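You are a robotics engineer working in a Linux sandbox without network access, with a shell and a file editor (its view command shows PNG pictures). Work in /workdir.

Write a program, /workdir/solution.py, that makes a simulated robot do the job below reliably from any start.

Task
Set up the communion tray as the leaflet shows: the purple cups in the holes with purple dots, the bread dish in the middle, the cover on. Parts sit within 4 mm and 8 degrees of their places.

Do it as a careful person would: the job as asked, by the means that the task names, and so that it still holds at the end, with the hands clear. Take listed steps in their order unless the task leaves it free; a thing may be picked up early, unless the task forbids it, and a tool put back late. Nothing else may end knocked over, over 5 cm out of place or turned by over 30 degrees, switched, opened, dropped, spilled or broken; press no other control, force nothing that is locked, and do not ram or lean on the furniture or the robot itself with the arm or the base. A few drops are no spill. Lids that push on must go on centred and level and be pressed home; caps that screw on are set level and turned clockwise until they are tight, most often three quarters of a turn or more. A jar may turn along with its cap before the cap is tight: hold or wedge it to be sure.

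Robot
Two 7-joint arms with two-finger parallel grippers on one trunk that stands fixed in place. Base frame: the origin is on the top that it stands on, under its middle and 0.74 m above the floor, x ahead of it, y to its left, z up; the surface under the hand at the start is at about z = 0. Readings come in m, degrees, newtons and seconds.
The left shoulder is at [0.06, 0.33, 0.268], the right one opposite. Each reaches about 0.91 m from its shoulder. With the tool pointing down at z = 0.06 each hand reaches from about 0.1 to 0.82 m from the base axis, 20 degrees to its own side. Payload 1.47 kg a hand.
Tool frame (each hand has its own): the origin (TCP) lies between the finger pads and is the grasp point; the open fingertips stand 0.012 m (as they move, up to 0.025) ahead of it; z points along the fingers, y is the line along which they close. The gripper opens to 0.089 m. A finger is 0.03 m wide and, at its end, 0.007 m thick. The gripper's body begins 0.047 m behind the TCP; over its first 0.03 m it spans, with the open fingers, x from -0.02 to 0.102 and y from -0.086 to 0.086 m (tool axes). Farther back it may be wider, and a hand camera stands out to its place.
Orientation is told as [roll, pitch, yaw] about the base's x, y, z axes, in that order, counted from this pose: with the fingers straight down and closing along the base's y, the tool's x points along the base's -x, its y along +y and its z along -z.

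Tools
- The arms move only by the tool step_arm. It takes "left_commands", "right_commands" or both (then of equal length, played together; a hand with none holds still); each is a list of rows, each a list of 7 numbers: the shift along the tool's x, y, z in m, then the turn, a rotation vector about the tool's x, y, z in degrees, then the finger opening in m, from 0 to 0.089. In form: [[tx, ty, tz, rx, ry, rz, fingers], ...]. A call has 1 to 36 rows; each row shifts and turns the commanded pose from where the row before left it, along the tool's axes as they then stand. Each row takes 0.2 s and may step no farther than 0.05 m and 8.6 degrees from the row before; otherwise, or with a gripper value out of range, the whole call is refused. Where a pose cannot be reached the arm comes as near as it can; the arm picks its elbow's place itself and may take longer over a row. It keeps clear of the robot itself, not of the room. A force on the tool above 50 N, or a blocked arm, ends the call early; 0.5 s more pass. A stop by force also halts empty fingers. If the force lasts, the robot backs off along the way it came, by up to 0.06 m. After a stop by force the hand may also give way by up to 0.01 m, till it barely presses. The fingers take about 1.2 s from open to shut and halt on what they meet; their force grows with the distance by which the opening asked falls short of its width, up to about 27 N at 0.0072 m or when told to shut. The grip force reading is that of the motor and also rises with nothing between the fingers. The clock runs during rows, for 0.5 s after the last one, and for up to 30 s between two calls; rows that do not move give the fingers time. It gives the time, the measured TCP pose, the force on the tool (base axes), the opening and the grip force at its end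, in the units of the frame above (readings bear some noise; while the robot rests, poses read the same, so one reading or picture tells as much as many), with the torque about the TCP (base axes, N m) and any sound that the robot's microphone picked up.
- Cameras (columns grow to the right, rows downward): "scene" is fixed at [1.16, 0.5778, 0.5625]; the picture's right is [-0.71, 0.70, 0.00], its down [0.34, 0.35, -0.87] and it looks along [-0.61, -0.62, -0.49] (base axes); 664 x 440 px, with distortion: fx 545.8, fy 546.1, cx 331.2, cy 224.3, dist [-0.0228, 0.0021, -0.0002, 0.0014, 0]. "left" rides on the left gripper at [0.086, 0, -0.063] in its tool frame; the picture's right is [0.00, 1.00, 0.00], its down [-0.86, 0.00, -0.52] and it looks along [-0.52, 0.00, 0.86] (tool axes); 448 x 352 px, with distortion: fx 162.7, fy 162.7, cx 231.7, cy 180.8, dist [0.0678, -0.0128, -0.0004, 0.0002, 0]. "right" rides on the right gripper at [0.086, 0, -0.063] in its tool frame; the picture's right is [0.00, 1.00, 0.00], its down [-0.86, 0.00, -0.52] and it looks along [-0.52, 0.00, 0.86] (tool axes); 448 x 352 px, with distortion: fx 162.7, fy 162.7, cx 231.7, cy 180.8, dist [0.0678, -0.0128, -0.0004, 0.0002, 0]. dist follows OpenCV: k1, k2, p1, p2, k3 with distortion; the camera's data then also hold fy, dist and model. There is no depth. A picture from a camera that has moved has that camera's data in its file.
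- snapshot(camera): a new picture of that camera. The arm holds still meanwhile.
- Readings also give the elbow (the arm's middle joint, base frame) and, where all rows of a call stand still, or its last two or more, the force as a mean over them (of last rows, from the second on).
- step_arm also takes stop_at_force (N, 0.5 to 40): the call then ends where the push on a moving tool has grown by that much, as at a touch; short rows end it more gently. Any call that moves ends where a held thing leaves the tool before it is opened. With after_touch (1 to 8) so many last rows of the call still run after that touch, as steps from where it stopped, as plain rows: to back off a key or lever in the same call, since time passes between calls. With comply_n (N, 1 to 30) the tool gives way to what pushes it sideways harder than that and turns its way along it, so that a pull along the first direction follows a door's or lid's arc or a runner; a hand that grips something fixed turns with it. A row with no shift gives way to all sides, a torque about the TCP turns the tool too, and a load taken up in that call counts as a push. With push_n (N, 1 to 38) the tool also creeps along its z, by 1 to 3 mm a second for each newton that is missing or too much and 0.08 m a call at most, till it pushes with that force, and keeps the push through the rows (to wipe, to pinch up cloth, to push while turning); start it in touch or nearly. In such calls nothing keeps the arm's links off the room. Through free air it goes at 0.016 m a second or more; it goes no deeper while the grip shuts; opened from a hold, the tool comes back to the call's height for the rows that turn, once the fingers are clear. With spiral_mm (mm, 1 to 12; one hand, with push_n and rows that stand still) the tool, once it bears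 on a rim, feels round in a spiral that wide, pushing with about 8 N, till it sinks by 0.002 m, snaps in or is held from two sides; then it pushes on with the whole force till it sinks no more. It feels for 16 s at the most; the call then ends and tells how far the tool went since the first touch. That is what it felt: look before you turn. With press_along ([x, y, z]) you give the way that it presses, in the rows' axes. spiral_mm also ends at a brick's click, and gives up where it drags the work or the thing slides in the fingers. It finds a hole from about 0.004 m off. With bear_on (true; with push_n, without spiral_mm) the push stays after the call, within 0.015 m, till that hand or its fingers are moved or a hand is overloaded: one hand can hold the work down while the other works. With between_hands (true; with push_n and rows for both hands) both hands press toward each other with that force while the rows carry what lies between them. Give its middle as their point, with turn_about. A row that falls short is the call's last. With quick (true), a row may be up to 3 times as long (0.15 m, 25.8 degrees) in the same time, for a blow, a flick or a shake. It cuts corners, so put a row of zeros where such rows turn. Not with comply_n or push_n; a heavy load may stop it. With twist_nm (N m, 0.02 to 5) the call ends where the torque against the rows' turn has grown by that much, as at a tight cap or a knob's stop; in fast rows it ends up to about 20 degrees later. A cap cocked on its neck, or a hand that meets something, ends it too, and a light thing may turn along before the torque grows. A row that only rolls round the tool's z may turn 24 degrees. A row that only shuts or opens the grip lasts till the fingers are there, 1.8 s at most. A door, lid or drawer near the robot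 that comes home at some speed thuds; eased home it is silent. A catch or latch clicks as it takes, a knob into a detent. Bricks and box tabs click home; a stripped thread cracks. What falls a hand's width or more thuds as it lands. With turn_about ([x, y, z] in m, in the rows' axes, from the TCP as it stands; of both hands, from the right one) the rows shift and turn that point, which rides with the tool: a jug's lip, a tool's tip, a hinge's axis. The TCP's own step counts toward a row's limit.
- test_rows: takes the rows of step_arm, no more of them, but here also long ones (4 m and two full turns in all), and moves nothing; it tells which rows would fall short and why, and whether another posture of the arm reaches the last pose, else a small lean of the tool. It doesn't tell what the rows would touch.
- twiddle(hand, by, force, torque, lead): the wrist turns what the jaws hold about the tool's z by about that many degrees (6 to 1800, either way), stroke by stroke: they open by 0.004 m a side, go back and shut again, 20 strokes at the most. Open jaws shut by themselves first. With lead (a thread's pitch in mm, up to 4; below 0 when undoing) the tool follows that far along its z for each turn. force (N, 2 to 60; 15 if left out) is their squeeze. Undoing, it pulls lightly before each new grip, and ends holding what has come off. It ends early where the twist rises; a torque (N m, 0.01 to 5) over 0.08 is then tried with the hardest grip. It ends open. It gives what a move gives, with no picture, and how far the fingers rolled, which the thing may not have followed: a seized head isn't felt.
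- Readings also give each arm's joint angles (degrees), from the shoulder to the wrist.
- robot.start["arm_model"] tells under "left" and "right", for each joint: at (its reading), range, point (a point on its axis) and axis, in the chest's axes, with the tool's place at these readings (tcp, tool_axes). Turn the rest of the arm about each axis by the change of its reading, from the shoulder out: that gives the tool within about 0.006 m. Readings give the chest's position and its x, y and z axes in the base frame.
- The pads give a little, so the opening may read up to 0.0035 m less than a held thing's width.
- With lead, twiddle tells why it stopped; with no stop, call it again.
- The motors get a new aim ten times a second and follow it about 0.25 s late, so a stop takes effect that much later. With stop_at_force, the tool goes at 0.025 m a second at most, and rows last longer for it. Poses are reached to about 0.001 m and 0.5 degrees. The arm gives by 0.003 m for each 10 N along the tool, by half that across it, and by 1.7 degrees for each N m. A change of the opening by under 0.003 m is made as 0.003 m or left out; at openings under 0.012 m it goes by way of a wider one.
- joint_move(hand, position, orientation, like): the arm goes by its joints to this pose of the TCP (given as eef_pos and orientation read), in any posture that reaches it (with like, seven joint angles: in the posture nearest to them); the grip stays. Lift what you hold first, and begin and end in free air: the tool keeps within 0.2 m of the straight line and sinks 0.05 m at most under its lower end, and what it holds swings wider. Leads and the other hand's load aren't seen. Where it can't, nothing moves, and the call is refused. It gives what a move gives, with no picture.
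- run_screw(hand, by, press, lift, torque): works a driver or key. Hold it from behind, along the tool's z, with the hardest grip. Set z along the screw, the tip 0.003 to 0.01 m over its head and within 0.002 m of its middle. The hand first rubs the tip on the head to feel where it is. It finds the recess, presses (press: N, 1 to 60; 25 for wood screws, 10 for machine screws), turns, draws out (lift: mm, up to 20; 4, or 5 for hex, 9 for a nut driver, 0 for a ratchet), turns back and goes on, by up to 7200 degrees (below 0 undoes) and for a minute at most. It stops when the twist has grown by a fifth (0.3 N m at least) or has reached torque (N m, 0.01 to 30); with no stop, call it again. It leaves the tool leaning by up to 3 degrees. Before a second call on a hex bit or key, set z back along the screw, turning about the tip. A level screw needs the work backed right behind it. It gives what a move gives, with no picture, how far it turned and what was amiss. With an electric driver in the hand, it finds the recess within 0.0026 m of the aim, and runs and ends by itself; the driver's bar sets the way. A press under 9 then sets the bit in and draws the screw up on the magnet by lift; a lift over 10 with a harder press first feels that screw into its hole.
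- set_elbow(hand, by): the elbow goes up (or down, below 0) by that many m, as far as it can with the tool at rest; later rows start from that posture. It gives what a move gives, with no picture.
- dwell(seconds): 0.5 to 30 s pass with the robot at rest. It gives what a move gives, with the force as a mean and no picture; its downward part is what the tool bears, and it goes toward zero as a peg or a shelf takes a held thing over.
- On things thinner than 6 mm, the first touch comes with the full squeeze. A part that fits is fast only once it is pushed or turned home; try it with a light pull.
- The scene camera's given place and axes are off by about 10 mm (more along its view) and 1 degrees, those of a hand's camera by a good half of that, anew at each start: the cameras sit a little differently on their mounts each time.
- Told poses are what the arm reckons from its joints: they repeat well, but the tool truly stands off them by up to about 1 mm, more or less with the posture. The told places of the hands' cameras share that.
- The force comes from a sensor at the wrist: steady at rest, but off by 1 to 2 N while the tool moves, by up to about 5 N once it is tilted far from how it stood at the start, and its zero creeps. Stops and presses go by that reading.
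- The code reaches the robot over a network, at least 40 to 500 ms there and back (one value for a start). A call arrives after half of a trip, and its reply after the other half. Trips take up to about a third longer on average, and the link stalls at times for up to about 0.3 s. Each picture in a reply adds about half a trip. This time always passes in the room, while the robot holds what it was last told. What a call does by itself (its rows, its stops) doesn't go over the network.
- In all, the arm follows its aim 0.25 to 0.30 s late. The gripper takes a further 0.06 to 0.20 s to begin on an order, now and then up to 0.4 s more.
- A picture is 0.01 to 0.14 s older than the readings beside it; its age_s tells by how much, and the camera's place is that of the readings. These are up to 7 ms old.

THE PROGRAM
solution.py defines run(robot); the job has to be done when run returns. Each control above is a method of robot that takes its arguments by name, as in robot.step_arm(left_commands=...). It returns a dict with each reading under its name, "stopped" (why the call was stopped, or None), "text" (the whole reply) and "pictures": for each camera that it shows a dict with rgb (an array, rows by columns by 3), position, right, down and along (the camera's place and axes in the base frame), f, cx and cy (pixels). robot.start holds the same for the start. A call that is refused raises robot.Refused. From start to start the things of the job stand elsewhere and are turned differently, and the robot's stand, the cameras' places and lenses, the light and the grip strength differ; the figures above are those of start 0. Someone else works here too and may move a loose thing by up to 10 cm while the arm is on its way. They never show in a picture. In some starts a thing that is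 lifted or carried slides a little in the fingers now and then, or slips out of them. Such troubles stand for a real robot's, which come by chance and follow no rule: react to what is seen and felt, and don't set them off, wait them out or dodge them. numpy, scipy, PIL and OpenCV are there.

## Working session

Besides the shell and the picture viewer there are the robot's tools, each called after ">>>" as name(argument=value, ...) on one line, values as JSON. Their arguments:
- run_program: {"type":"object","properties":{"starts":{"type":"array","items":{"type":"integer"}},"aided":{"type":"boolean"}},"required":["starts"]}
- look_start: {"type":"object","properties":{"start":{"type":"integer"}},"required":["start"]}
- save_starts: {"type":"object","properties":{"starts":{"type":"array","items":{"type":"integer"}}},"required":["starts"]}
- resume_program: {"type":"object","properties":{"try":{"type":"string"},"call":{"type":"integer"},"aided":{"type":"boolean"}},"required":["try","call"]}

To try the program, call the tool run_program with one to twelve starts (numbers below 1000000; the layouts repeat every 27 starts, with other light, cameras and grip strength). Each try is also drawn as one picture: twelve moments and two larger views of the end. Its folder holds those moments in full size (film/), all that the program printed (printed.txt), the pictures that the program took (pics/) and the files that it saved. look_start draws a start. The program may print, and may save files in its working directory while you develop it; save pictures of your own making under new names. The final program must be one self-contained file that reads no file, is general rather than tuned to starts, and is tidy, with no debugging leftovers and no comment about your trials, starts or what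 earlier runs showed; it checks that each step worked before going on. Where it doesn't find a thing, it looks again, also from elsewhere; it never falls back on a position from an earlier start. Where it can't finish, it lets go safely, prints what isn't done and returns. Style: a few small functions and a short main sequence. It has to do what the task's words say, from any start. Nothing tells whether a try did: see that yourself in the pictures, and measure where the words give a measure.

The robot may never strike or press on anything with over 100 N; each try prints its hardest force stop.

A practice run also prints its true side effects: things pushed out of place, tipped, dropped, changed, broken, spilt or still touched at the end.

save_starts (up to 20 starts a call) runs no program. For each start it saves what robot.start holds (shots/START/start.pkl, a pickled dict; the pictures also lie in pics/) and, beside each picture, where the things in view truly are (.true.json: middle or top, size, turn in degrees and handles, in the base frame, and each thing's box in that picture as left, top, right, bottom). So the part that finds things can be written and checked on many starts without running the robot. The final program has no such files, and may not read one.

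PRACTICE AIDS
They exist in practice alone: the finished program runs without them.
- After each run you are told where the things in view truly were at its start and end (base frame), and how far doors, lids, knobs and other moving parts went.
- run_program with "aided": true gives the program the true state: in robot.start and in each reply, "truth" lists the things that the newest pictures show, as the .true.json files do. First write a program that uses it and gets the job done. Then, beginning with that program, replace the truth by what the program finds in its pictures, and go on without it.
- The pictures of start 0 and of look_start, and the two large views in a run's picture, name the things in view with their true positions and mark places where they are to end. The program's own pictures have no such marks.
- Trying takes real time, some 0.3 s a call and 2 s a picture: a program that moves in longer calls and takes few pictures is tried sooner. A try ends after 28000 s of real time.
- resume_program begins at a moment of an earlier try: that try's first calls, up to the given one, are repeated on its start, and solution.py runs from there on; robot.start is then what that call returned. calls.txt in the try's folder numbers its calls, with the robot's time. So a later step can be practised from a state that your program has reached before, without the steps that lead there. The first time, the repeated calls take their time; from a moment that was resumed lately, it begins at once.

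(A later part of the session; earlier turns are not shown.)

```bash
cd /workdir; cat dev/s2_vis.py
```

```text
# ---------------------------------------------------------------- pictures

def told_axes(picture):
    return np.column_stack([picture["right"], picture["down"], picture["along"]])


def sample(image, uv):
    flat = np.clip(uv, -9, 9999).reshape(-1, 2).astype(np.float32)
    padded = np.zeros((len(flat) // 512 * 512 + 512, 2), np.float32)
    padded[:len(flat)] = flat
    out = cv2.remap(image, padded.reshape(-1, 512, 2), None, cv2.INTER_LINEAR, borderMode=cv2.BORDER_REPLICATE)
    return out.reshape(len(padded), -1)[:len(flat)].reshape(*uv.shape[:-1], *image.shape[2:])


def edge_directions(tone):
    """Per pixel the doubled angle of the gradient as a vector, of length near 1 on a clear edge."""
    gx, gy = (cv2.Sobel(tone, cv2.CV_32F, dx, 1 - dx, scale=0.125) for dx in (1, 0))
    xx, yy, xy = (np.einsum("...i,...i", a, b) for a, b in ((gx, gx), (gy, gy), (gx, gy)))
    return np.dstack([xx - yy, 2 * xy]) / (xx + yy + 0.035 ** 2)[..., None]


def doubled(normal):
    x, y = normal[..., 0], normal[..., 1]
    return np.stack([x * x - y * y, 2 * x * y], -1)


class View:
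    """One picture of a hand's camera. The mount is the camera's offset from the TCP and its twist."""

    def __init__(self, arm, picture):
        self.arm, self.picture = arm, picture
        self.tcp, self.tool, self.gap, self.told = arm.pos, arm.axes, arm.gap, told_axes(picture)
        rgb = picture["rgb"].astype(np.float32)
        self.tone = cv2.GaussianBlur(np.log(rgb + 30), (0, 0), 0.7)
        self.grain = edge_directions(self.tone)
        soft = np.log(cv2.GaussianBlur(rgb, (0, 0), 1.0) + 8)
        self.hue = np.dstack([soft[..., 0] - soft[..., 1], soft[..., 2] - soft[..., 1]])
        self.place(arm.mount)

    def place(self, mount):
        self.eye, self.axes = self.tcp + self.told @ mount[:3], self.told @ spin(mount[3:])

    def project(self, points):
        local = (points - self.eye) @ self.axes
        depth = np.maximum(local[..., 2], 1e-3)
        x, y = local[..., 0] / depth, local[..., 1] / depth
        p = self.picture
        k1, k2, p1, p2 = p["dist"][:4]
        r2 = np.minimum(x * x + y * y, 4)
        gain = 1 + k1 * r2 + k2 * r2 * r2
        return np.stack([p["f"] * (x * gain + 2 * p1 * x * y + p2 * (r2 + 2 * x * x)) + p["cx"],
                         p["fy"] * (y * gain + 2 * p2 * x * y + p1 * (r2 + 2 * y * y)) + p["cy"]], -1)

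    def shows(self, points, uv):
        """Which points lie in the picture and not behind the fingers."""
        rows, columns = self.tone.shape[:2]
        inside = (uv[..., 0] > 3) & (uv[..., 0] < columns - 4) & (uv[..., 1] > 3) & (uv[..., 1] < rows - 60)
        eye, ray = (self.eye - self.tcp) @ self.tool, (points - self.eye) @ self.tool
        share = np.minimum((eye[0] - 0.015) / np.maximum(-ray[..., 0], 1e-6), 1)
        crossing = eye + share[..., None] * ray
        beside = np.abs(crossing[..., 1]) > self.gap / 2 * np.where(ray[..., 2] < 0.11, 1, 0.6) - 0.001
        return inside & ~((share < 1) & (crossing[..., 2] < 0.028) & beside)

    def trace(self, part, lines):
        """Pixels, normals and weights of a part's outline; the weight is zero where it is out of sight."""
        points, tangents = part.point(lines[:, 0]), lines[:, 1] @ part.axes.T
        uv = self.project(points)
        along = unit(self.project(points + 1e-4 * tangents) - uv)
        foreshortening = length(np.cross(tangents, unit(points - self.eye)))
        return uv, along[:, ::-1] * [1, -1], foreshortening * self.shows(points, uv)

    def edges(self, part, reach):
        """Pairs the part's outline with the strongest edge within reach pixels across it."""
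        lines = part.lines(self.eye)
        uv, normal, weight = self.trace(part, lines)
        steps = np.arange(-reach - 0.5, reach + 0.6, 0.25)
        profile = sample(self.tone, uv[:, None] + steps[:, None] * normal[:, None])
        rise, steps = length(profile[:, 4:] - profile[:, :-4]), steps[2:-2]
        rise = ndimage.gaussian_filter1d(rise, 1.5, axis=1)
        peaks = rise * (rise == ndimage.maximum_filter1d(rise, 3, axis=1))
        peaks[:, [0, -1]] = 0
        best = (np.minimum(peaks, 0.25) * np.exp(-(steps / reach) ** 2)).argmax(1)
        weight = weight * np.clip(peaks[np.arange(len(uv)), best] / 0.05 - 0.4, 0, 1)
        return lines[:, 0], uv + steps[best, None] * normal, normal, weight


def support(views, part):
    """How well the pictures bear out the part's outline: near 0 for not at all, 1 at the best."""
    total, count = 0, 4
    for view in views:
        uv, normal, weight = view.trace(part, part.lines(view.eye))
        total += weight @ (sample(view.grain, uv) * doubled(normal)).sum(1)
        count += weight.sum()
    return total / count


def fit(views, part, slack, reaches=(4, 3, 2, 2, 1.5), frame=LEVEL, mount_slack=(0,) * 6):
    """Moves the part onto the edges in the pictures. The slack is the likely shift and turn in the frame's axes."""
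    scale = np.r_[slack, mount_slack]
    free, arm = np.diag(scale)[scale > 0], views[0].arm
    mount, state = arm.mount, np.zeros(len(free))

    def posed(state):
        change = state @ free
        if any(mount_slack):
            arm.mount = mount + change[7:]
            for view in views:
                view.place(arm.mount)
        return part.moved(frame @ change[:3], frame @ change[3:6])

    def misses(state):
        now = posed(state)
        return np.concatenate([((view.project(now.point(points)) - uv) * normal).sum(1) + (state @ free)[6]
                               for view, (points, uv, normal, _) in zip(views, pairs)])

    for reach in reaches:
        now = posed(state)
        pairs = [view.edges(now, reach) for view in views]
        miss, trust = misses(state), np.concatenate([pair[3] for pair in pairs])
        slopes = np.column_stack([misses(state + step) - miss for step in 0.01 * np.eye(len(free))]) / 0.01
        step = 0 * state
        for softness in (reach, reach / 2, reach / 3):
            weighted = slopes.T * trust / (1 + ((miss + slopes @ step) / softness) ** 2)
            step = -np.linalg.solve(weighted @ slopes + np.eye(len(free)), weighted @ miss + state)
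        state = state + step
    return posed(state)


def best_fit(views, starts, slack, reaches=(4, 3, 2, 2, 1.5), frame=LEVEL):
    return max((fit(views, start, slack, reaches, frame) for start in starts), key=lambda part: support(views, part))


def facing(views, part, count=4):
    """The views that show the part most nearly from above."""
    showing = [view for view in views if view.shows(part.middle, view.project(part.middle))]
    return sorted(showing, key=lambda view: apart(view.eye, part.middle))[:count] or views[:1]


def colour_at(views, points):
    """The colour that prevails at these points, or None where it is mixed or another."""
    red, blue = np.vstack([sample(view.hue, view.project(points)) - view.arm.grey for view in views]).T
    if np.mean((red > 0.06) & (blue > 0.2)) > 0.4:
        return "purple"
    if np.mean((red - blue > 0.5) & (red > 0)) > 0.4:
        return "gold"
    if np.mean((np.abs(red - blue + 0.05) < 0.17) & (np.abs(red + blue) < 0.18)) > 0.55:
        return "white"


def colour_of(views, part):
    """The colour of a lying part's wall, of the cover's cross, or of a standing part's inside."""
    if part.tilt > 45 or part.kind is COVER:
        rings = [circle(part.kind.width / 5, -depth, 8) for depth in (0.007, 0.018, 0.029)]
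    else:
        rings = [circle(share * part.kind.width, 0, 12) for share in (0.13, 0.26, 0.38)]
    return colour_at(views, part.point(np.vstack(rings)[:, 0]))


def credit(views, part):
    """The support, lessened for a cover without its cross and for a cup in the colour of its surroundings."""
    if part.kind is COVER:
        return (support(views, part) + support(views, part.drawn_as(lambda eye: [CROSS]))) / 2
    around = part.point(-0.7 * part.kind.foot * UP) + circle(part.kind.radius + 0.012, 0, 24)[:, 0]
    return support(views, part) - 0.2 * (part.tilt > 45 and colour_at(views, around) == "white")


# ---------------------------------------------------------------- searching

CELL, LAYER, PAD = 0.0015, 0.004, 90
AROUND = np.vstack([0 * UP, heading(np.arange(0, 360, 60))])


class Map:
    """The pictures of one hand, laid over each other on level planes above the table."""

    def __init__(self, views, around=None):
        centres, reach = (np.array([view.eye for view in views]), 0.22) if around is None else (around[None], 0.13)
        low = np.maximum(centres.min(0) - reach, [0.28, -0.7, 0])
        high = np.minimum(centres.max(0) + reach, [0.84, 0.7, 1])
        self.grid = np.dstack(np.mgrid[low[0]:high[0]:CELL, low[1]:high[1]:CELL, 0:1][..., 0])
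        self.views, self.layers = views, {}

    def blend(self, height, field_of):
        """The mean over the views of a field with two channels, on a level plane."""
        total, count = np.zeros((2, *self.grid.shape[:2], 2), np.float32)
        for view in self.views:
            near = np.ix_(np.abs(self.grid[:, 0, 0] - view.eye[0]) < 0.22, np.abs(self.grid[0, :, 1] - view.eye[1]) < 0.22)
            points = self.grid[near] + height * UP
            uv = view.project(points)
            weight = (view.shows(points, uv) * unit(view.eye - points)[..., 2] ** 4)[..., None]
            total[near] += weight * field_of(view, uv)
            count[near] += weight
        return total / (count + 0.1)

    def layer(self, index):
        """The directions of the edges on one level plane."""
        if index not in self.layers:
            field = self.blend(index * LAYER, lambda view, uv: edge_directions(sample(view.tone, uv)))
            self.layers[index] = [np.pad(plane, PAD) for plane in cv2.split(cv2.GaussianBlur(field, (0, 0), 0.8))]
        return self.layers[index]

    def match(self, guess):
        """How well the guess's outline, seen from above, suits the edges at each place."""
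        lines = guess.lines(10 * UP)
        points, tangents = guess.point(lines[:, 0]), lines[:, 1] @ guess.axes.T
        cells, directions = np.round(points / [CELL, CELL, LAYER]).astype(int), doubled(tangents[:, :2] * [1, -1])
        rows, columns = self.grid.shape[:2]
        total = np.zeros((rows, columns), np.float32)
        for (i, j, layer), direction in zip(cells + [PAD, PAD, 0], directions / length(directions).sum()):
            for plane, share in zip(self.layer(layer), direction):
                cv2.scaleAdd(plane[i:i + rows, j:j + columns], share, total, total)
        return total

    def spot(self, guesses, count):
        """The guesses, put at the places where they suit best."""
        scores = np.array([self.match(guess) for guess in guesses])
        best = scores.max(0)
        peaks = np.argwhere((best == ndimage.maximum_filter(best, 9)) & (best > 0.1))
        peaks = sorted(map(tuple, peaks), key=lambda peak: -best[peak])[:count]
        return [guesses[scores[:, i, j].argmax()].moved(self.grid[i, j]) for i, j in peaks]

    def ranked(self, parts):
        """The parts fitted to the pictures, each with its support, the best first."""
        fitted = [fit(facing(self.views, part), part, part.slack) for part in parts]
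        return sorted(((credit(facing(self.views, part), part), part) for part in fitted), key=lambda pair: -pair[0])

    def polished(self, part):
        """The best fit, with its support, from poses close to that of the part."""
        starts = [part.rocked(0.004 * way) if part.kind in (COVER, DISH) else part.moved(0.003 * way) for way in AROUND]
        turns = range(0, 180, 20) if part.kind is COVER else [0]
        return self.ranked([start.moved(0, turn * start.axis) for start in starts for turn in turns])[0]

    def open_ground(self, tray):
        """Places on the bare table and on the mats, each with its distance from anything else."""
        hue = cv2.GaussianBlur(self.blend(MAT / 2, lambda view, uv: sample(view.hue, uv)), (0, 0), 2)
        seen = self.blend(MAT / 2, lambda view, uv: 1.0)[..., 0] > 0.7
        hue -= np.median(hue[seen & (np.abs(apart(self.grid, tray.pos) - 0.12) < 0.01)], 0)
        for height, ground in ((0, length(hue) < 0.1), (MAT, hue[..., 0] < -0.25)):
            margins = ndimage.distance_transform_edt(np.pad(ground & seen, 1))[1:-1:7, 1:-1:7] * CELL
            wide = margins > 0.025
            yield from zip(self.grid[::7, ::7][wide] + height * UP, margins[wide])
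```

```bash
cd /workdir; cat dev/s3_arm.py
```

```text
# ---------------------------------------------------------------- arms

CLEAR = 0.15        # at this height of the TCP an empty hand passes over everything
WRIST = 0.247       # how far the wrist lies behind the TCP
YAWS = np.arange(40, 286, 7.5)


class Mishap(Exception):
    """Something did not go as planned; the step is tried again after a new look."""


class Arm:
    def __init__(self, robot, readings, name):
        self.robot, self.readings, self.name = robot, readings, name
        self.side = 1 if name == "left" else -1
        self.shoulder = np.array([0.06, 0.33 * self.side, 0.268])
        self.opening, self.held, self.grey, self.calibrated = 0.089, None, np.zeros(2), False
        picture = readings["pictures"][name]
        self.mount = self.told_mount = np.r_[(picture["position"] - self.pos) @ told_axes(picture), 0, 0, 0]

    @property
    def pos(self):
        return np.array(self.readings[self.name + "_eef_pos"])

    @property
    def axes(self):
        angles = self.readings[self.name + "_orientation"]
        return Rotation.from_euler("xyz", angles, degrees=True).as_matrix() @ DOWN_TOOL

    @property
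    def gap(self):
        return self.readings[self.name + "_finger_gap"]

    @property
    def joints(self):
        return self.readings[self.name + "_joint angles"]

    @property
    def azimuth(self):
        return -self.side * bearing(self.pos - self.shoulder)

    def roll_for(self, yaw):
        """The angle of the last joint that gives the upright tool this yaw."""
        return self.azimuth + self.side * yaw - 180

    def reaches(self, tcp, axes):
        """Whether this pose is well within reach. The right upper arm must also stay above the leaflet."""
        way = (tcp - WRIST * axes[:, 2] - self.shoulder) @ axes
        wrist = axes @ (way - 0.076 * unit(way * FLAT))
        bend = np.degrees(np.arccos(np.clip((length(wrist) ** 2 - 0.041) / (0.595 * length(wrist)), -1, 1)))
        return length(wrist) < 0.63 and (self.side > 0 or length(swing(wrist)) - bend < 54)

    def wrapped(self, yaw):
        return self.side * ((self.side * yaw + 30) % 360 - 30)

    def yaw_and_lean(self, axes):
        lean = swing(-axes[:, 2])
        return self.wrapped(bearing(-spin(-lean) @ axes[:, 0])), lean

    def rows(self, pos, axes, stride):
        (yaw0, lean0), (yaw1, lean1) = self.yaw_and_lean(self.axes), self.yaw_and_lean(axes)
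        yaw0 += 360 * self.side * round((self.joints[6] - self.roll_for(yaw0)) / 360)
        count = int(max(length(pos - self.pos) / stride, (abs(yaw1 - yaw0) + length(lean1 - lean0)) / 8)) + 1
        way = [tool_axes(yaw0 + share * (yaw1 - yaw0), lean0 + share * (lean1 - lean0))
               for share in np.linspace(0, 1, count + 1)]
        return [[*((pos - self.pos) @ before / count).tolist(),
                 *Rotation.from_matrix(before.T @ after).as_rotvec(degrees=True).tolist(), self.opening]
                for before, after in zip(way, way[1:])]

    def step(self, rows, **options):
        """Plays the rows and returns why they were stopped, if they were."""
        for first in range(0, len(rows), 36):
            self.readings.update(self.robot.step_arm(**{self.name + "_commands": rows[first:first + 36]}, **options))
            if self.readings["stopped"]:
                break
        if self.held and self.gap < self.opening + 0.002:
            name, self.held = self.held.kind.name, None
            raise Mishap(f"the {name} is not between the fingers")
        return self.readings["stopped"]

    def move(self, pos, axes=None, exact=False):
        start, axes = (self.pos, self.axes), self.axes if axes is None else axes
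        for _ in range(3):
            if self.step(self.rows(pos, axes, 0.04)):
                self.step(self.rows(*start, 0.02))
                raise Mishap(f"the {self.name} arm was stopped")
            if not exact or length(self.pos - pos) < 0.003:
                return
        raise Mishap(f"the {self.name} arm does not get to its place")

    def feel(self, pos, force=3):
        """Moves slowly and tells whether the hand met something on the way."""
        return bool(self.step(self.rows(pos, self.axes, 0.004), stop_at_force=force))

    def grip(self, opening):
        self.opening = float(opening)
        self.step([[0, 0, 0, 0, 0, 0, self.opening]] * 2)

    def rise(self, height):
        if self.pos[2] < height - 0.01:
            self.move(at_height(self.pos, height))

    def travel(self, pos, axes):
        """Rises to the height of this place, or to a clear height, and goes across to it."""
        self.rise(min(pos[2], CLEAR + 0.05 * bool(self.held)))
        self.move(pos, axes)
        self.raise_elbow()

    def raise_elbow(self):
        """Brings an elbow that has drifted to one side back over the shoulder."""
        drifted = abs(self.joints[2]) > np.clip(55 - self.joints[1], 15, 50) or abs(self.joints[4]) > 70
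        if drifted and not self.held and self.pos[2] > CLEAR - 0.01:
            try:
                self.readings.update(self.robot.joint_move(
                    hand=self.name, position=self.pos.tolist(), orientation=self.readings[self.name + "_orientation"],
                    like=[self.azimuth, 10, 0, 115, 0, 60, self.roll_for(self.yaw_and_lean(self.axes)[0])]))
            except self.robot.Refused:
                pass

    def park(self):
        place = np.array([0.47, 0.46 * self.side, 0.26])
        if length(self.pos - place) > 0.02:
            self.travel(place, tool_axes(180))

    def snap(self):
        return View(self, self.robot.snapshot(camera=self.name)["pictures"][self.name])

    def look(self, point, height=CLEAR, yaw=180, tilt=0, offset=(0.06, 0)):
        """Takes a picture with the point at this offset from the fingers' line, without folding the arm tightly."""
        axes = tool_axes(self.side * yaw) @ spin([0, tilt, 0])
        aside = point - axes[:, :2] @ offset
        tcp = aside + axes[:, 2] * (height - aside[2]) / axes[2, 2]
        outward = (tcp - WRIST * axes[:, 2] - self.shoulder) * FLAT
        self.travel(tcp + unit(outward) * max(0.355 - length(outward), 0), axes)
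        return self.snap()

    def lookouts(self, near):
        """Points to look at on this arm's half of the table, beginning near the given one."""
        grid = [np.array([x, y * self.side, 0]) for x in (0.45, 0.57, 0.68) for y in (-0.08, 0.08, 0.25, 0.45)]
        return sorted((point for point in [near, *grid] if self.reaches(at_height(point, CLEAR), DOWN_TOOL)),
                      key=lambda point: apart(point, near))

    def note_grip(self, part):
        """Keeps the part's pose in the tool's frame."""
        self.held = replace(part, pos=(part.pos - self.pos) @ self.axes, axes=self.axes.T @ part.axes)

    def close_on(self, part):
        span = part.span(self.axes[:, 1])
        self.note_grip(part)
        self.held.pos[1] = round(self.held.axis[1]) * span / 2
        self.grip(max(span - 0.007, 0))
        if self.gap > span + 0.005:
            raise Mishap(f"the {part.kind.name} sits askew between the fingers")

    def check_grip(self, doubt):
        """Takes a picture and measures in it how the part has slid between the fingers; in doubt, more freely."""
        view, part, reaches = self.snap(), self.in_hand(), (5, 4, 3, 2, 2, 1.5)
        swell = part.kind.slack[6]
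        slack = leeway(0, 0.003, 0, 0, swell) if part.kind in (CUP, DISH) else (0.002, 0.0005, 0.003, 0.5, 5, 1, swell)
        found = fit([view], part, slack, reaches, self.axes)
        if doubt or support([view], found) < 0.3:
            starts = [part.moved(slide * self.axes[:, 2], self.axes @ way * 6) for way in AROUND for slide in (0, 0.005)]
            found = best_fit([view], starts, (0.001, 0.0003, 0.003, 3, 5, 1, swell), reaches, self.axes)
        self.note_grip(found)
        return view

    def in_hand(self):
        return replace(self.held, pos=self.pos + self.axes @ self.held.pos, axes=self.axes @ self.held.axes)

    def pose_for(self, goal, yaw):
        """The TCP and tool axes that have the held part upright with its origin at the goal."""
        axes = tool_axes(yaw, -swing(tool_axes(yaw) @ self.held.axis))
        return goal - axes @ self.held.pos, axes

    def let_go(self, margin=0.012):
        self.held = None
        self.grip(self.gap + margin)

    def withdraw(self):
        self.rise(max(CLEAR, self.pos[2] + 0.06))


def hand_points(opening):
    """Points on the surface of the fingers, the gripper and the wrist, in the tool's frame."""
    fingers = [(x, side * (opening / 2 + out), z) for x in (-0.015, 0, 0.015) for side in (1, -1)
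               for out, z in ((0, 0.023), (0.007, 0.023), (0.013, 0), (0.028, -0.022), (0.042, -0.045))]
    body = itertools.product(np.linspace(-0.02, 0.102, 5), np.linspace(-0.086, 0.086, 7), [-0.047])
    wrist = itertools.product([-0.065], (-0.04, 0, 0.04), np.arange(-0.09, -0.3, -0.03))
    return np.array([*fingers, *body, *wrist])


def grasps(arm, part, handy_yaw):
    """The tool's poses that can take the part, the handiest first. For a far part the hand leans outward."""
    leans = np.outer(range(0, 31, 3), np.cross(unit((part.pos - arm.shoulder) * FLAT), UP))
    stretch = next((lean for lean in leans if arm.reaches(part.pos + 0.01 * UP, tool_axes(0, lean))), leans[-1])
    if part.tilt > 35:
        over, lean = part.pos + (0.0125 + 0.0145 * min(part.axis[2], 0) ** 2) * UP, stretch
        along, across = part.axis * FLAT, np.cross(UP, part.axis)
        ways = [(over - back * along, turn) for turn in (180, 0) for back in (0.003, 0.014)]
        ways += [(over - part.kind.foot / 2 * along + aside * across, turn)
                 for aside in (0, 0.007, -0.007) for turn in (90, 270) if 70 < part.tilt < 110]
        ways = [(tcp, arm.wrapped(bearing(part.axis) + turn)) for tcp, turn in ways]
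    else:
        yaws = [yaw for yaw in arm.side * YAWS if abs(heading(yaw) @ stretch) < 6.5]
        if part.kind in (INSERT, COVER):
            yaws = arm.wrapped(bearing(part.axes[:, 0]) + np.arange(0, 360, 90 if part.kind is INSERT else 180))
        lean = stretch + swing(part.axis) * (part.tilt > 7)
        ways = [(part.point(part.kind.hold * UP), yaw) for yaw in sorted(yaws, key=lambda yaw: abs(yaw - handy_yaw))]
    return [(tcp, tool_axes(yaw, lean)) for tcp, yaw in ways if YAWS[0] <= arm.side * yaw <= YAWS[-1]]


def clearance(points, parts):
    """The least distance of the points from the parts, beside them or above them."""
    discs = np.array([disc for part in parts for disc in part.discs] + [[9, 9, 0, 0]])
    offsets = points[:, None] - discs[:, :3]
    return np.maximum(length(offsets[..., :2]) - discs[:, 3], offsets[..., 2]).min()
```

```bash
cd /workdir; cat dev/s4_job.py
```

```text
# ---------------------------------------------------------------- finding things

STOCK = {(CUP, "purple"): 4, (CUP, "white"): 8, (DISH, "gold"): 1, (COVER, "gold"): 1}
GUESSES = {INSERT: [resting(INSERT, ground, yaw)
                    for ground in np.arange(-0.012, 0.04, 0.01) for yaw in range(0, 90, 6)],
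           COVER: [resting(COVER, ground, colour="gold") for ground in (MAT, 0.021, 0.035)],
           TRAY: [resting(TRAY, 0)],
           EMPTY_TRAY: [resting(EMPTY_TRAY, 0)]}
ON_TABLE = [(kind, MAT / 2, tilt, count) for kind, tilt, count in
            ((CUP, 0, 16), (CUP, 84, 40), (CUP, 180, 6), (DISH, 0, 4), (DISH, 81, 4), (DISH, 180, 2), (COVER, 0, 3))]
ON_TRAY = [(kind, ground, tilt, count) for kind, count in ((CUP, 16), (DISH, 2))
           for ground in (0.008, 0.02, 0.031, 0.042) for tilt in (0, 30, 58, 85, 115, 180)]


def find(arm, kind, near, plausible=lambda part: True):
    """Looks around, from near a point outward, until one picture shows a large part."""
    for point in arm.lookouts(near):
        chart = Map([arm.look(point, 0.2, offset=(0.02, 0))])
        fits = [chart.polished(guess) for _, guess in chart.ranked(chart.spot(GUESSES[kind], 3))]
        for score, part in sorted(fits, key=lambda pair: -pair[0]):
            if score > 0.5 and plausible(part) and part.colour in (None, colour_of(chart.views, part)):
                return part


def needed(found, name):
    if not found:
        raise Mishap(f"the {name} is not to be seen")
    return found


def calibrate(arm, insert):
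    """Finds how the camera sits on the hand, and its colour cast, from all round the insert."""
    views = []
    for yaw, tilt, aside in ((180, 0, 0), (180, 0, 0.11), (200, 0, -0.07), (265, 18, 0), (220, 0, 0.06),
                             (150, -15, 0), (100, 20, 0), (55, 0, 0), (120, 0, 0.06)):
        views.append(arm.look(insert.pos, 0.145, yaw, tilt, (0.03, aside * arm.side)))
        insert = fit(views, insert, leeway(0.02, 0.02, 2, 5), (9, 7, 5, 4, 3, 2, 2), mount_slack=[0.01] * 3 + [1] * 3)
        if support(views[-1:], insert) < 0.5:
            arm.mount = arm.told_mount
            raise Mishap("the insert is not where it was")
    steel = insert.point(0.7 * HOLES[WHITE_HOLES])
    arm.grey = np.median(np.vstack([sample(view.hue, view.project(steel)) for view in views]), 0)
    arm.calibrated = True
    return insert


def two_views(arm, part):
    ahead = 0.06 if part.kind in (CUP, DISH) else 0.035
    height = max(CLEAR + 0.01, part.pos[2] + 0.06)
    return [arm.look(part.middle, height, offset=(ahead, side)) for side in (-0.04, 0.04)]


def inspect(views, part):
    """Measures a part anew in pictures of the place where it should be."""
    chart = Map(views)
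    nearby = [guess for guess in chart.spot([part.moved(-part.pos * FLAT)], 12) if apart(guess.pos, part.pos) < 0.025]
    score, found = chart.polished(chart.ranked([part] + nearby)[0][1])
    if score < 0.42 or part.colour not in (None, colour_of(views, found)):
        raise Mishap(f"the {part.kind.name} is not where it was")
    return found


def loose_parts(chart, searches):
    """What may be a cup, the dish or the cover in the pictures, each with its support."""
    for kind, ground, tilt, count in searches:
        for score, part in chart.ranked(chart.spot(toppled(kind, ground, tilt), count)):
            if part.kind in (DISH, COVER) and support(facing(chart.views, part), part) > 0.25:
                score, part = chart.polished(part)
            part.colour = colour_of(facing(chart.views, part), part)
            if score > 0.36 and (part.kind, part.colour) in STOCK:
                yield score, part


def overlap(one, other):
    large = max(one.kind, other.kind, key=lambda kind: kind.radius)
    return apart(one.middle, other.middle) < large.radius + 0.008 * (large is not COVER)


def likeliest(found, known):
    """The best supported finds that don't overlap, as many of each sort as there are besides the known parts."""
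    chosen = []
    for _, part in sorted(found, key=lambda pair: (pair[1].kind is CUP, -pair[0])):
        alike = sum((other.kind, other.colour) == (part.kind, part.colour) for other in known + chosen)
        if alike < STOCK[part.kind, part.colour] and not any(overlap(part, other) for other in chosen):
            chosen.append(part)
    return chosen


# ---------------------------------------------------------------- the job

STEPS = {"the insert in the tray": [INSERT],
         "the purple cups in their holes": PURPLE_HOLES,
         "the white cups in their holes": WHITE_HOLES,
         "the bread dish in the middle": [MIDDLE],
         "the cover on": [COVER]}
SWEEP = [(0.46, 0.1), (0.6, 0.08), (0.7, 0.13), (0.72, 0.3), (0.59, 0.27), (0.46, 0.3),
         (0.46, 0.48), (0.59, 0.46), (0.71, 0.46)]
AHEAD = np.array([0.5, 0, 0])


class Job:
    def __init__(self, robot):
        readings = dict(robot.start)
        self.left, self.right = self.arms = [Arm(robot, readings, name) for name in ("left", "right")]
        self.tray = self.insert = None
        self.loose = None       # the parts that are not yet in their places; None while they are not known
        self.seated = {}        # the parts that were seen in their places
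        self.homes = {}         # for each kind the tool's pose at which such a part was last taken from the table
        self.leads = {INSERT: (self.right, AHEAD - [0, 0.3, 0]), COVER: (self.left, AHEAD + [0, 0.3, 0])}
        self.charts, self.surveys = {}, 0

    def other(self, arm):
        return self.left if arm is self.right else self.right

    def use(self, arm):
        self.other(arm).park()
        return arm

    def nearer(self, point):
        return self.left if point[1] > 0 else self.right

    def on_tray(self, part):
        return self.tray is not None and apart(part.middle, self.tray.pos) < 0.085 + part.kind.radius

    def seat(self, hole):
        """The part that belongs into this hole, as it sits there."""
        kind = DISH if hole == MIDDLE else CUP
        colour = "gold" if hole == MIDDLE else "purple" if hole in PURPLE_HOLES else "white"
        return Part(kind, at_height(self.insert.point(HOLES[hole]), kind.seat), LEVEL, colour)

    # ------------------------------------------------------------ looking

    def check_holes(self, views, holes):
        for hole in holes:
            seat = self.seat(hole)
            slanted = [view for view in views if apart(view.eye, seat.pos) > 0.04]
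            rim = seat.drawn_as(lambda eye: [circle(0.495 * seat.kind.width, 0, 40)])
            rim = fit(slanted, rim, leeway(0.0015, 0.001, 0), (2, 1.5))
            self.seated.pop(hole, None)
            if support(slanted, rim) > 0.38 and colour_of(slanted, rim) in (None, seat.colour):
                self.seated[hole] = seat

    def laden_insert(self):
        return self.insert.drawn_as(lambda eye: insert_outline(eye, self.seated))

    def check_tray(self, arm):
        """Measures the tray and the insert in it and sees which holes hold their parts."""
        tray = needed(find(arm, TRAY, self.tray.pos, lambda part: apart(part.pos, self.tray.pos) < 0.13), "tray")
        views = [arm.look(tray.pos, CLEAR + 0.01, yaw, offset=(0.02, 0)) for yaw in (180, 250, 110)]
        insert = self.laden_insert().moved((tray.pos - self.insert.pos) * FLAT)
        starts = [insert.moved(0, turn * UP) for turn in range(-45, 45, 5)]
        self.insert = best_fit(views, starts, leeway(0.002, 0, 0, 3))
        self.tray = fit(views, tray.moved((self.insert.pos - tray.pos) * FLAT), leeway(0.002, 0, 0), (2, 1.5))
        self.check_holes(views, range(len(HOLES)))

    def strays(self, arm):
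        """What may be a part that has fallen onto the tray, each with its support."""
        views = [arm.look(self.tray.pos + 0.06 * way, CLEAR + 0.01, offset=(0.0, 0)) for way in AROUND]
        return [(score, part) for score, part in loose_parts(Map(views, self.tray.pos), ON_TRAY) if self.on_tray(part)
                and all(min(length(part.middle - other.middle), length(part.pos - other.pos)) > other.kind.radius
                        for other in self.filled())]

    def survey(self):
        """Searches the table for the loose parts, each time from somewhat different places."""
        shift, found = 0.03 * heading(137.0 * self.surveys) * (self.surveys > 0), []
        self.surveys += 1
        for arm in (self.right, self.left):
            self.use(arm)
            if not arm.calibrated:
                calibrate(arm, needed(find(arm, INSERT, self.insert.pos), "insert"))
            self.charts[arm] = Map([arm.look(np.array([x, y * arm.side, 0]) + shift, 0.18) for x, y in SWEEP])
            found += loose_parts(self.charts[arm], ON_TABLE)
        self.check_tray(self.left)
        found = [(score, part) for score, part in found if apart(part.middle, self.tray.pos) > 0.1]
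        sure = likeliest([(score, part) for score, part in found if score > 0.55], self.filled())
        if len(sure + self.filled()) < sum(STOCK.values()):
            found += self.strays(self.left)
        self.loose = likeliest(found, self.filled())
        self.leads.update({COVER: (self.nearer(part.pos), part.pos) for part in self.loose if part.kind is COVER})

    def filled(self):
        return [part for part in self.seated.values() if part.kind in (CUP, DISH)]

    def sight(self, kind):
        """Finds the insert or the cover, and the hand for it. The search begins where it was last."""
        def beside_or_above_tray(part):
            return self.tray is None or apart(part.pos, self.tray.pos) > 0.05 or part.pos[2] > kind.seat - 0.008

        first, near = self.leads[kind]
        for arm in (first, self.other(first)):
            part = find(self.use(arm), kind, near, beside_or_above_tray)
            if part:
                self.leads[kind] = arm, part.pos
                return arm, inspect(two_views(arm, part), part) if arm.calibrated else calibrate(arm, part)
        raise Mishap(f"the {kind.name} is not to be seen")

    # ------------------------------------------------------------ handling

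    def others(self, part):
        """What stands in the way of a hand that goes for this part."""
        known = (self.loose or []) + self.filled() + [self.tray] * (not self.on_tray(part))
        return [other for other in known if other.kind is not part.kind or apart(other.middle, part.middle) > 0.015]

    def best_grasp(self, arm, part, yaw=180):
        """The clearance, TCP and axes of the handiest grasp that has room, or else of the roomiest."""
        rated = [(clearance(tcp + hand_points(part.span(axes[:, 1]) + 0.016) @ axes.T, self.others(part)), tcp, axes)
                 for tcp, axes in grasps(arm, part, arm.wrapped(yaw))]
        return max(rated, key=lambda grasp: min(grasp[0], 0.012 if part.tilt < 35 else 0.003))

    def pick(self, arm, part, yaw=180):
        self.loose = self.loose and [other for other in self.loose if other is not part]
        views = two_views(arm, part)
        part = inspect(views, part)
        _, tcp, axes = self.best_grasp(arm, part, yaw)
        hover = axes[:, 2] * (0.04 if part.kind is COVER else 0.029)
        arm.opening = part.span(axes[:, 1]) + 0.016
        arm.travel(at_height(tcp, max(CLEAR, tcp[2] + 0.05)), axes)
        arm.move(tcp - hover, axes)
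        view = arm.snap()
        seen = fit([*views, view], part, part.slack, (5, 4, 3, 2, 1.5))
        if support([view], seen) < 0.3 or support(views, seen) < 0.3:
            raise Mishap(f"the {part.kind.name} is not where it was")
        tcp = tcp + seen.pos - part.pos
        arm.move(tcp - hover, axes)
        if arm.feel(tcp):
            if part.tilt < 35 or length(arm.pos - tcp) > 0.008:
                raise Mishap(f"the fingers met something on the way to the {part.kind.name}")
            arm.move(arm.pos - 0.003 * axes[:, 2])
        if part.kind in (CUP, DISH) or part.kind not in self.homes or not self.on_tray(part):
            self.homes[part.kind] = arm.pos, arm.axes
        arm.close_on(replace(seen, axes=LEVEL) if seen.kind is CUP and seen.tilt < 5 else seen)

    def carry(self, arm, tcp, axes):
        """Takes the held part over a place, with its foot clear of what lies on the way."""
        hang = arm.pos[2] - arm.in_hand().pos[2] + arm.held.kind.foot
        way = np.linspace(arm.pos, tcp, 30)
        tops = [top for other in (self.loose or []) + self.filled() for x, y, top, radius in other.discs
                if apart(way, np.array([x, y, 0])).min() < radius + max(0.06, arm.held.kind.radius)]
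        arm.travel(at_height(tcp, max([0.05, *tops]) + 0.012 + hang), axes)

    def place(self, arm, goal, yaw):
        """Lowers the held part into its place; goal(view) gives that place as a picture shows it."""
        kind = arm.held.kind
        self.carry(arm, *arm.pose_for(goal(None), yaw))
        for count, nudge in enumerate(((0, 0), (0, 0), (0.002, 0), (-0.002, 0), (0, 0.002), (0, -0.002))):
            tcp, axes = arm.pose_for(goal(None), yaw)
            arm.move(tcp + UP * (0.048 if kind is CUP else kind.entry + 0.018), axes)
            view = arm.check_grip(doubt=count > 0)
            tcp, axes = arm.pose_for(goal(view), yaw)
            tcp += axes[:, :2] @ nudge
            arm.move(tcp + UP * (kind.entry + 0.012), axes, exact=True)
            arm.move(tcp + UP * (kind.entry + 0.005), axes)
            if arm.feel(tcp - 0.008 * UP) and arm.pos[2] - tcp[2] < 0.55 * kind.entry:
                if kind is CUP:     # the opening fingers have to pass over the tray's rim
                    arm.move(at_height(arm.pos, max(arm.pos[2], 0.055)))
                arm.let_go()
                return arm.withdraw()
        raise Mishap(f"the {kind.name} does not go into its place")

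    def put_back(self, arm):
        tcp, axes = self.homes[arm.held.kind]
        self.carry(arm, tcp, axes)
        arm.move(tcp + 0.015 * UP, axes)
        arm.feel(tcp - 0.008 * UP)
        arm.let_go()
        arm.withdraw()

    def free_spot(self, arm, part, lean):
        """A bare place for the part, and a yaw at which the hand has room to lean outward there."""
        others, ring, rated = self.others(part) + [self.tray], circle(0.04, 0.01, 12)[:, 0], []
        centre = AHEAD + [0, 0.33 * arm.side, 0]
        ground = [(spot, margin) for spot, margin in self.charts[arm].open_ground(self.tray)
                  if spot[0] > 0.42 and arm.side * spot[1] > 0.15]
        for yaw in arm.side * np.array([55, 70, 85, 100]):
            axes = tool_axes(yaw) @ spin([0, lean, 0])
            hand = np.vstack([hand_points(0.06) @ axes.T + 0.043 * UP, ring])
            rated += [(min(margin, 0.045) + 2 * min(clearance(spot + hand, others), 0.02) - 0.04 * apart(spot, centre),
                       spot, yaw) for spot, margin in ground if arm.reaches(spot + [0.03, 0, 0], axes)]
        return max(needed(rated, "free place"), key=lambda entry: entry[0])[1:]

    def shift(self, arm, part):
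        """Moves a part to a free place. A lying one is tipped up so far that it rocks onto its foot."""
        spot, yaw = self.free_spot(arm, part, 66 * (part.tilt > 35))
        self.pick(arm, part)
        slope = np.degrees(np.arctan2(arm.held.axis[0], -arm.held.axis[2])) % 360
        lean = np.clip(slope - 18, 0, 66) if slope < 200 else 0
        axes = tool_axes(yaw) @ spin([0, lean, 0]) if part.tilt > 35 else arm.pose_for(spot, yaw)[1]
        down = replace(part, pos=axes @ arm.held.pos, axes=axes @ arm.held.axes)
        tcp = spot - down.middle * FLAT - down.lowest * UP
        self.carry(arm, tcp, tool_axes(yaw))
        arm.move(arm.pos, axes)
        arm.move(tcp + 0.012 * UP, axes, exact=True)
        if not arm.feel(tcp - 0.01 * UP):
            raise Mishap("the table was not felt")
        down = arm.in_hand()
        arm.let_go(0.024)
        arm.move(arm.pos - 0.04 * axes[:, 2] + 0.025 * UP)
        arm.travel(at_height(arm.pos, CLEAR), tool_axes(yaw))
        if down.tilt < 35:
            down = replace(part, pos=at_height(down.point(-part.kind.foot * UP), spot[2] + part.kind.foot), axes=LEVEL)
        self.loose.append(down)

    def ready(self, parts):
        """The part that is easiest to take. If it lies or is hemmed in, that is mended and None returned."""
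        rooms = {part: self.best_grasp(self.nearer(part.pos), part)[0] for part in parts}
        part = max(parts, key=lambda part: (rooms[part] > 0.001, part.tilt < 35, round(min(rooms[part], 0.01), 3),
                                            self.nearer(part.pos).pos[2] < 0.25, -apart(part.pos, self.tray.pos)))
        arm = self.use(self.nearer(part.pos))
        neighbours = [other for other in self.loose if other is not part and other.kind is not COVER
                      and apart(other.middle, part.middle) < 0.07]
        if rooms[part] < 0.001 and neighbours:
            self.shift(arm, min(neighbours, key=lambda other: apart(other.middle, part.middle)))
        elif part.tilt > 35:
            self.shift(arm, part)
        else:
            return part

    # ------------------------------------------------------------ the steps

    def follow(self, hole, view):
        """The place of the part in this hole, corrected by a picture if there is one."""
        if view:
            starts = [self.laden_insert().moved(0.003 * way) for way in AROUND]
            insert = best_fit([view], starts, leeway(0.002, 0, 0, 1), (3, 2, 1.5))
            if support([view], insert) < 0.3:
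                raise Mishap("the tray is not where it was")
            self.insert = insert
        return self.seat(hole).pos

    def fill(self, holes):
        """Takes one step toward filling these holes, which are for parts of one sort."""
        sort = self.seat(holes[0])
        parts = [part for part in self.loose if part.kind is sort.kind and part.colour == sort.colour]
        part = self.ready(needed(parts, f"next {sort.colour} {sort.kind.name}"))
        if part:
            arm = self.nearer(part.pos)
            hole = max(holes, key=lambda hole: arm.side * self.seat(hole).pos[1])
            across = bearing(self.insert.axes @ HOLES[hole]) + 90
            yaw = arm.side * (85 + (arm.side * across - 85) % 180)
            self.pick(arm, part, yaw)
            self.place(arm, lambda view: self.follow(hole, view), yaw)
            self.check_holes([arm.snap()], [hole])
            if hole not in self.seated:
                raise Mishap(f"the {part.kind.name} does not sit in its place")

    def sits(self, part):
        """Whether the insert or the cover sits centred, level and square on the tray."""
        period, yaw = (90, 0) if part.kind is INSERT else (180, 90)
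        askew = (bearing(part.axes[:, 0]) - yaw + period / 2) % period - period / 2
        return (apart(part.point(-part.kind.foot * UP), self.tray.pos) < 0.004 and part.tilt < 2.5
                and abs(part.pos[2] - part.kind.seat) < 0.004 and abs(askew) < 6)

    def set_on_tray(self, kind):
        """Takes one step toward having the insert or the cover in its place."""
        arm, part = self.sight(kind)
        if not self.on_tray(part):
            if kind is INSERT:
                tray = needed(find(arm, EMPTY_TRAY, AHEAD), "tray")
                self.tray = inspect(two_views(arm, tray), tray)
            else:
                self.check_tray(arm)
                if len(self.filled()) < len(HOLES):
                    raise Mishap("a part has left its place")
            self.pick(arm, part)
            self.place(arm, lambda view: at_height(self.tray.pos, kind.seat), 180 if kind is INSERT else 90 * arm.side)
            self.leads[kind] = arm, self.tray.pos
        elif self.sits(part):
            self.seated[kind] = part
            if kind is INSERT:
                self.insert = resting(INSERT, kind.seat - kind.foot, bearing(part.axes[:, 0])).moved(part.pos * FLAT)
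        else:
            print(f"The {kind.name} does not sit right and is taken off again.")
            self.pick(arm, part)
            self.put_back(arm)

    def open_steps(self):
        """The steps that are not done, each with its empty places."""
        steps = {name: [place for place in places if place not in self.seated] for name, places in STEPS.items()}
        return {name: places for name, places in steps.items() if places}

    def advance(self):
        places = next(iter(self.open_steps().values()))
        if places[0] in (INSERT, COVER):
            self.set_on_tray(places[0])
        elif self.loose is None:
            self.survey()
        elif strays := [part for part in self.loose if self.on_tray(part)]:
            self.shift(self.use(self.nearer(strays[0].pos)), strays[0])
        else:
            self.fill(places)

    def recover(self):
        """Puts back what a hand still holds, lifts the hands and forgets where the loose parts are."""
        for arm in self.arms:
            if arm.held:
                self.put_back(arm)
            arm.rise(0.2)
        self.loose = None

    def finish(self):
        for arm in self.arms:
            arm.park()


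def attempt(action):
    """Does the action and tells whether it went as planned."""
    try:
        action()
        return True
    except Mishap as mishap:
        print(f"Not as planned: {mishap}.")
        return False


def run(robot):
    job = Job(robot)
    attempt(job.right.park)
    progress = patience = 0
    while job.open_steps() and patience < 14:
        if not attempt(job.advance) and not any(attempt(job.recover) for _ in range(3)):
            break
        patience = 0 if len(job.seated) > progress else patience + 1
        progress = max(progress, len(job.seated))
    attempt(job.finish)
    print("Not done: " + "; ".join(job.open_steps()) if job.open_steps() else "The tray is set up.")
```

```bash
cd /workdir/dev; cat hd.py; echo ------; cat pl.py; echo ------; cat u33.py; echo ------; cat u35.py; echo -----; cat ed.py; cat u25.py; ls -la cases19.pkl table19.pkl; ls ../runs | tail -30; df -h /workdir | tail -1; free -m
```

```text
import sys; sys.path.insert(0,'/workdir/dev')
exec(''.join(open(f'/workdir/dev/{n}.py').read() for n in ('s1_geo','s2_vis','s3_arm','s4_job')))
from dv import *
def crop(v,p,half,zoom,gain=1):
    im=cv2.resize(np.clip(v.picture['rgb'][...,::-1]*float(gain),0,255).astype(np.uint8),None,fx=zoom,fy=zoom,interpolation=cv2.INTER_CUBIC)
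    return cv2.getRectSubPix(im,(2*half*zoom,2*half*zoom),tuple(map(float,np.clip((v.project(p)+.5)*zoom,0,[448*zoom-1,352*zoom-1]))))
def tru(v,name,near=None):
    T=[o for o in v.truth if name in o['name']]
    return min(T,key=lambda o:0 if near is None else length(o['centre']-near)) if T else None
def surveys(run):
    V,arms,T=load(run,globals()); G=[]
    for v in V:
        if abs(v.tcp[2]-.18)<.008:
            if G and G[-1][-1].arm is v.arm and v.call-G[-1][-1].call<8: G[-1].append(v)
            else: G.append([v])
    return [g for g in G if len(g)>=8]
def truths(g):
    T=[]
    for v in g:
        for o in v.truth:
            if any(k in o['name'] for k in('n cup','dish','cover')) and not any(o['name']==q['name'] and length(np.subtract(o['centre'],q['centre']))<.005 for q in T): T.append(o)
    return T
def centre(p): return p.point(UP*{'cup':-.019,'bread dish':-.016,'tray':-.014,'insert':.0065,'cover':-.042}[p.kind.name])
------
# views from the pics folder of a run
exec(open('/workdir/dev/hd.py').read())
import json,re,time
from types import SimpleNamespace as NS
C=np.column_stack([[0,1,0],[-.857,0,-.515],[-.515,0,.857]])
def raw(run):
    out=[]
    for f in sorted(glob.glob(f'/workdir/runs/{run}/pics/*.json'),key=lambda f:int(f.split('/')[-1].split('_')[0])):
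        n,name=f.split('/')[-1][:-5].split('_')
        if int(n)==0: continue
        p=json.load(open(f)); p['position']=np.array(p['position']); T=told_axes(p); ax=T@C.T; pos=p['position']-ax@[.086,0,-.063]
        out.append(dict(n=int(n),name=name,pos=pos,axes=ax,gap=.045,picture=p,file=f[:-4]+'png',mount=np.r_[(p['position']-pos)@T,0,0,0],grey=np.zeros(2)))
    return out
def mk(b,arm=None):
    p=dict(b['picture']); p['rgb']=cv2.imread(b['file'])[...,::-1].copy() if 'file' in b else p['rgb']
    a=arm or NS(**b)
    if arm: a.pos,a.axes,a.gap=b['pos'],b['axes'],b['gap']
    v=View(a,p); v.call=b.get('n'); v.truth=b.get('truth'); return v
------
exec(open('/workdir/dev/pl.py').read())
CS=pickle.load(open('cases19.pkl','rb'))
TR={0:(.454,.012,.030,42),1:(.454,.012,.030,42),7:(.417,.007,.034,84),8:(.417,.007,.034,84),12:(.536,.037,.032,68),13:(.545,-.085,.031,48),14:(.545,-.085,.031,48),17:(.609,-.044,.031,56),20:(.447,-.141,.032,59),23:(.525,.031,.034,85),27:(.492,.036,.032,95),6:None,19:None,28:None}
def known_outline(eye):
    return [circle(r,h,48) for r in (.028,.0245) for h in (0,.016)]+[circle(.0138,0,20,h) for h in HOLES[:12]]+insert_outline(eye)
SC=replace(CUP,slack=leeway(.004,.004,15,15,1))
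for i,t in TR.items():
    c=CS[i]; V=[mk(b) for b in c['views']]; ins=resting(INSERT,.018,c['yaw']).moved(c['ins']*FLAT)
    seats=[Part(CUP,at_height(ins.point(HOLES[h]),.042),LEVEL) for h in range(12) if float(c['sup'][h][:-1])>.5]
    t0=time.time(); ch=Map(V,ins.pos)
    for v in V[:0]:
        for p in seats+[ins.drawn_as(known_outline),resting(TRAY,0).moved(ins.pos*FLAT)]: v.discount(p)
    F=[]
    for z in (.032,.04,.048):
      for tilts in ((0,20,),(40,55),(70,85,100),(125,150,180)):
        G=[p.moved(z*UP-p.middle) for tilt in tilts for p in toppled(SC,0,tilt)]
        F+=ch.ranked(ch.spot(G,8))
    F.sort(key=lambda x:-x[0])
    good=[(s,p) for s,p in F if t and length(p.middle-t[:3])<.012]; bad=[(s,p) for s,p in F if not(t and length(p.middle-t[:3])<.02) and p.middle[2]>.027 and apart(p.middle,ins.pos)<.1 and all(min(length(p.middle-o.middle),length(p.pos-o.pos))>.02 for o in seats)]
    d=lambda s,p:f"{s:.2f} {colour_of(facing(V,p),p)} z{p.middle[2]:.3f} r{apart(p.middle,ins.pos):.3f} t{p.tilt:.0f}"
    print(i,f'{time.time()-t0:.0f}s',t and t[3],[d(*g) for g in good[:2]],good and ((good[0][1].middle-t[:3])*1000).round(1),'| bad',[d(*g) for g in bad[:2]])
------
exec(open('/workdir/dev/pl.py').read())
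from multiprocessing import Pool
CS=pickle.load(open('table19.pkl','rb')); cv2.setNumThreads(1)
def job(i):
    c=CS[i]; t0=time.process_time(); F=[]
    for h in('right','left'): F+=[(s,p) for s,p in loose_parts(Map([mk(b) for b in c[h]]),ON_TABLE) if apart(p.middle,c['tray'])>.1]
    F.sort(key=lambda x:-x[0]); out=[]
    for t,tilt in c['truth']:
        near=[(s,p) for s,p in F if apart(p.middle,t)<.02]
        if not near: out.append(f'MISS{t.round(3)}t{tilt}'); continue
        s,p=near[0]
        if s<.55 or abs(p.tilt-tilt)>12 or length(p.middle-t)>.006: out.append(f'weak{t.round(3)}t{tilt}:{s:.2f},t{p.tilt:.0f},{length(p.middle-t)*1000:.0f}mm')
    cov=[p for s,p in F if p.kind is COVER][:1]
    bad=[f'{s:.2f}{p.colour[0]}{p.middle.round(2)}t{p.tilt:.0f}' for s,p in F if p.kind is not COVER and all(apart(p.middle,t)>.024 for t,_ in c['truth']) and not any(overlap(p,q) for q in cov)][:1]
    return f"{i} {c['run'][9:]} {time.process_time()-t0:.0f}s {out} false {bad}"
if __name__=='__main__':
    for i in eval(sys.argv[1]): print(job(i),flush=True)
-----
def sub(f,*pairs):
    f='/workdir/dev/'+f; s=open(f).read()
    for a,b in zip(pairs[::2],pairs[1::2]):
        assert s.count(a)==1,(f,a,s.count(a))
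        s=s.replace(a,b)
    open(f,'w').write(s)
# dataset of picks and in-hand views
exec(open('/workdir/dev/hd.py').read())
import re
def light(run):
    L=pickle.load(open(f'/workdir/runs/{run}/log.pkl','rb')); st=dict(L[0][2]); M={}; B={}
    for i,(name,k,out) in enumerate(L[1:],1):
        if name=='snapshot':
            a=FakeArm(st,k['camera']); B[i]=dict(pos=a.pos,axes=a.axes,gap=a.gap,mount=M[k['camera']][0],grey=M[k['camera']][1],name=k['camera'],picture=out['pictures'][k['camera']],truth=out.get('truth'),call=i)
        elif name=='mount': M[k]=out
        else: st.update(out)
    return L,B
if __name__=='__main__':
  D=[]
  for d in sorted(glob.glob('/workdir/runs/018_*')):
    run=d.split('/')[-1]; txt=open(d+'/log.txt').read().split('\n')
    L,B=light(run)
    cur=None
    for l in txt:
        m=re.search(r'pick.fit \[\[v(\d+) v(\d+) v(\d+)\]\] -> <(\w*) ([a-z ]+) \[([^\]]+)\] t(\d+) b(-?\d+)',l)
        if m:
            cur=None
            if 'FALSE' in l: continue
            cur=dict(run=run,views=[B[int(m.group(i))] for i in (1,2,3)],colour=m.group(4),name=m.group(5),mid=np.array(m.group(6).split(),float),tilt=int(m.group(7)),b=int(m.group(8)),hand=[])
            D.append(cur)
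        m=re.search(r'#(\d+)   grip',l)
        if m and cur and 'grip' not in cur:
            o=L[int(m.group(1))-1][2]; a=FakeArm(o,cur['views'][0]['name']); cur['grip']=(a.pos,a.axes)
        m=re.search(r'check_grip.fit \[\[v(\d+)\]',l)
        if m and cur: cur['hand'].append(B[int(m.group(1))])
  pickle.dump(D,open('/workdir/dev/picks.pkl','wb')); print(len(D))
-rw-r--r-- 1 agent agent 227387 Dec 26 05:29 cases19.pkl
-rw-r--r-- 1 agent agent 680090 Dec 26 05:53 table19.pkl
015_start19
015_start3
015_start5
015_start6
015_start7
015_start9
016_start3
016_start5
016_start9
017_start9
018_start1
018_start10
018_start11
018_start12
018_start14
018_start15
018_start16
018_start5
018_start6
018_start8
019_start0
019_start13
019_start14
019_start15
019_start2
019_start3
019_start4
019_start5
019_start7
019_start9
/dev/vda        252G  5.7G   76G   7% /
               total        used        free      shared  buff/cache   available
Mem:            3984         660        3153          13         406        3323
Swap:              0           0           0
```

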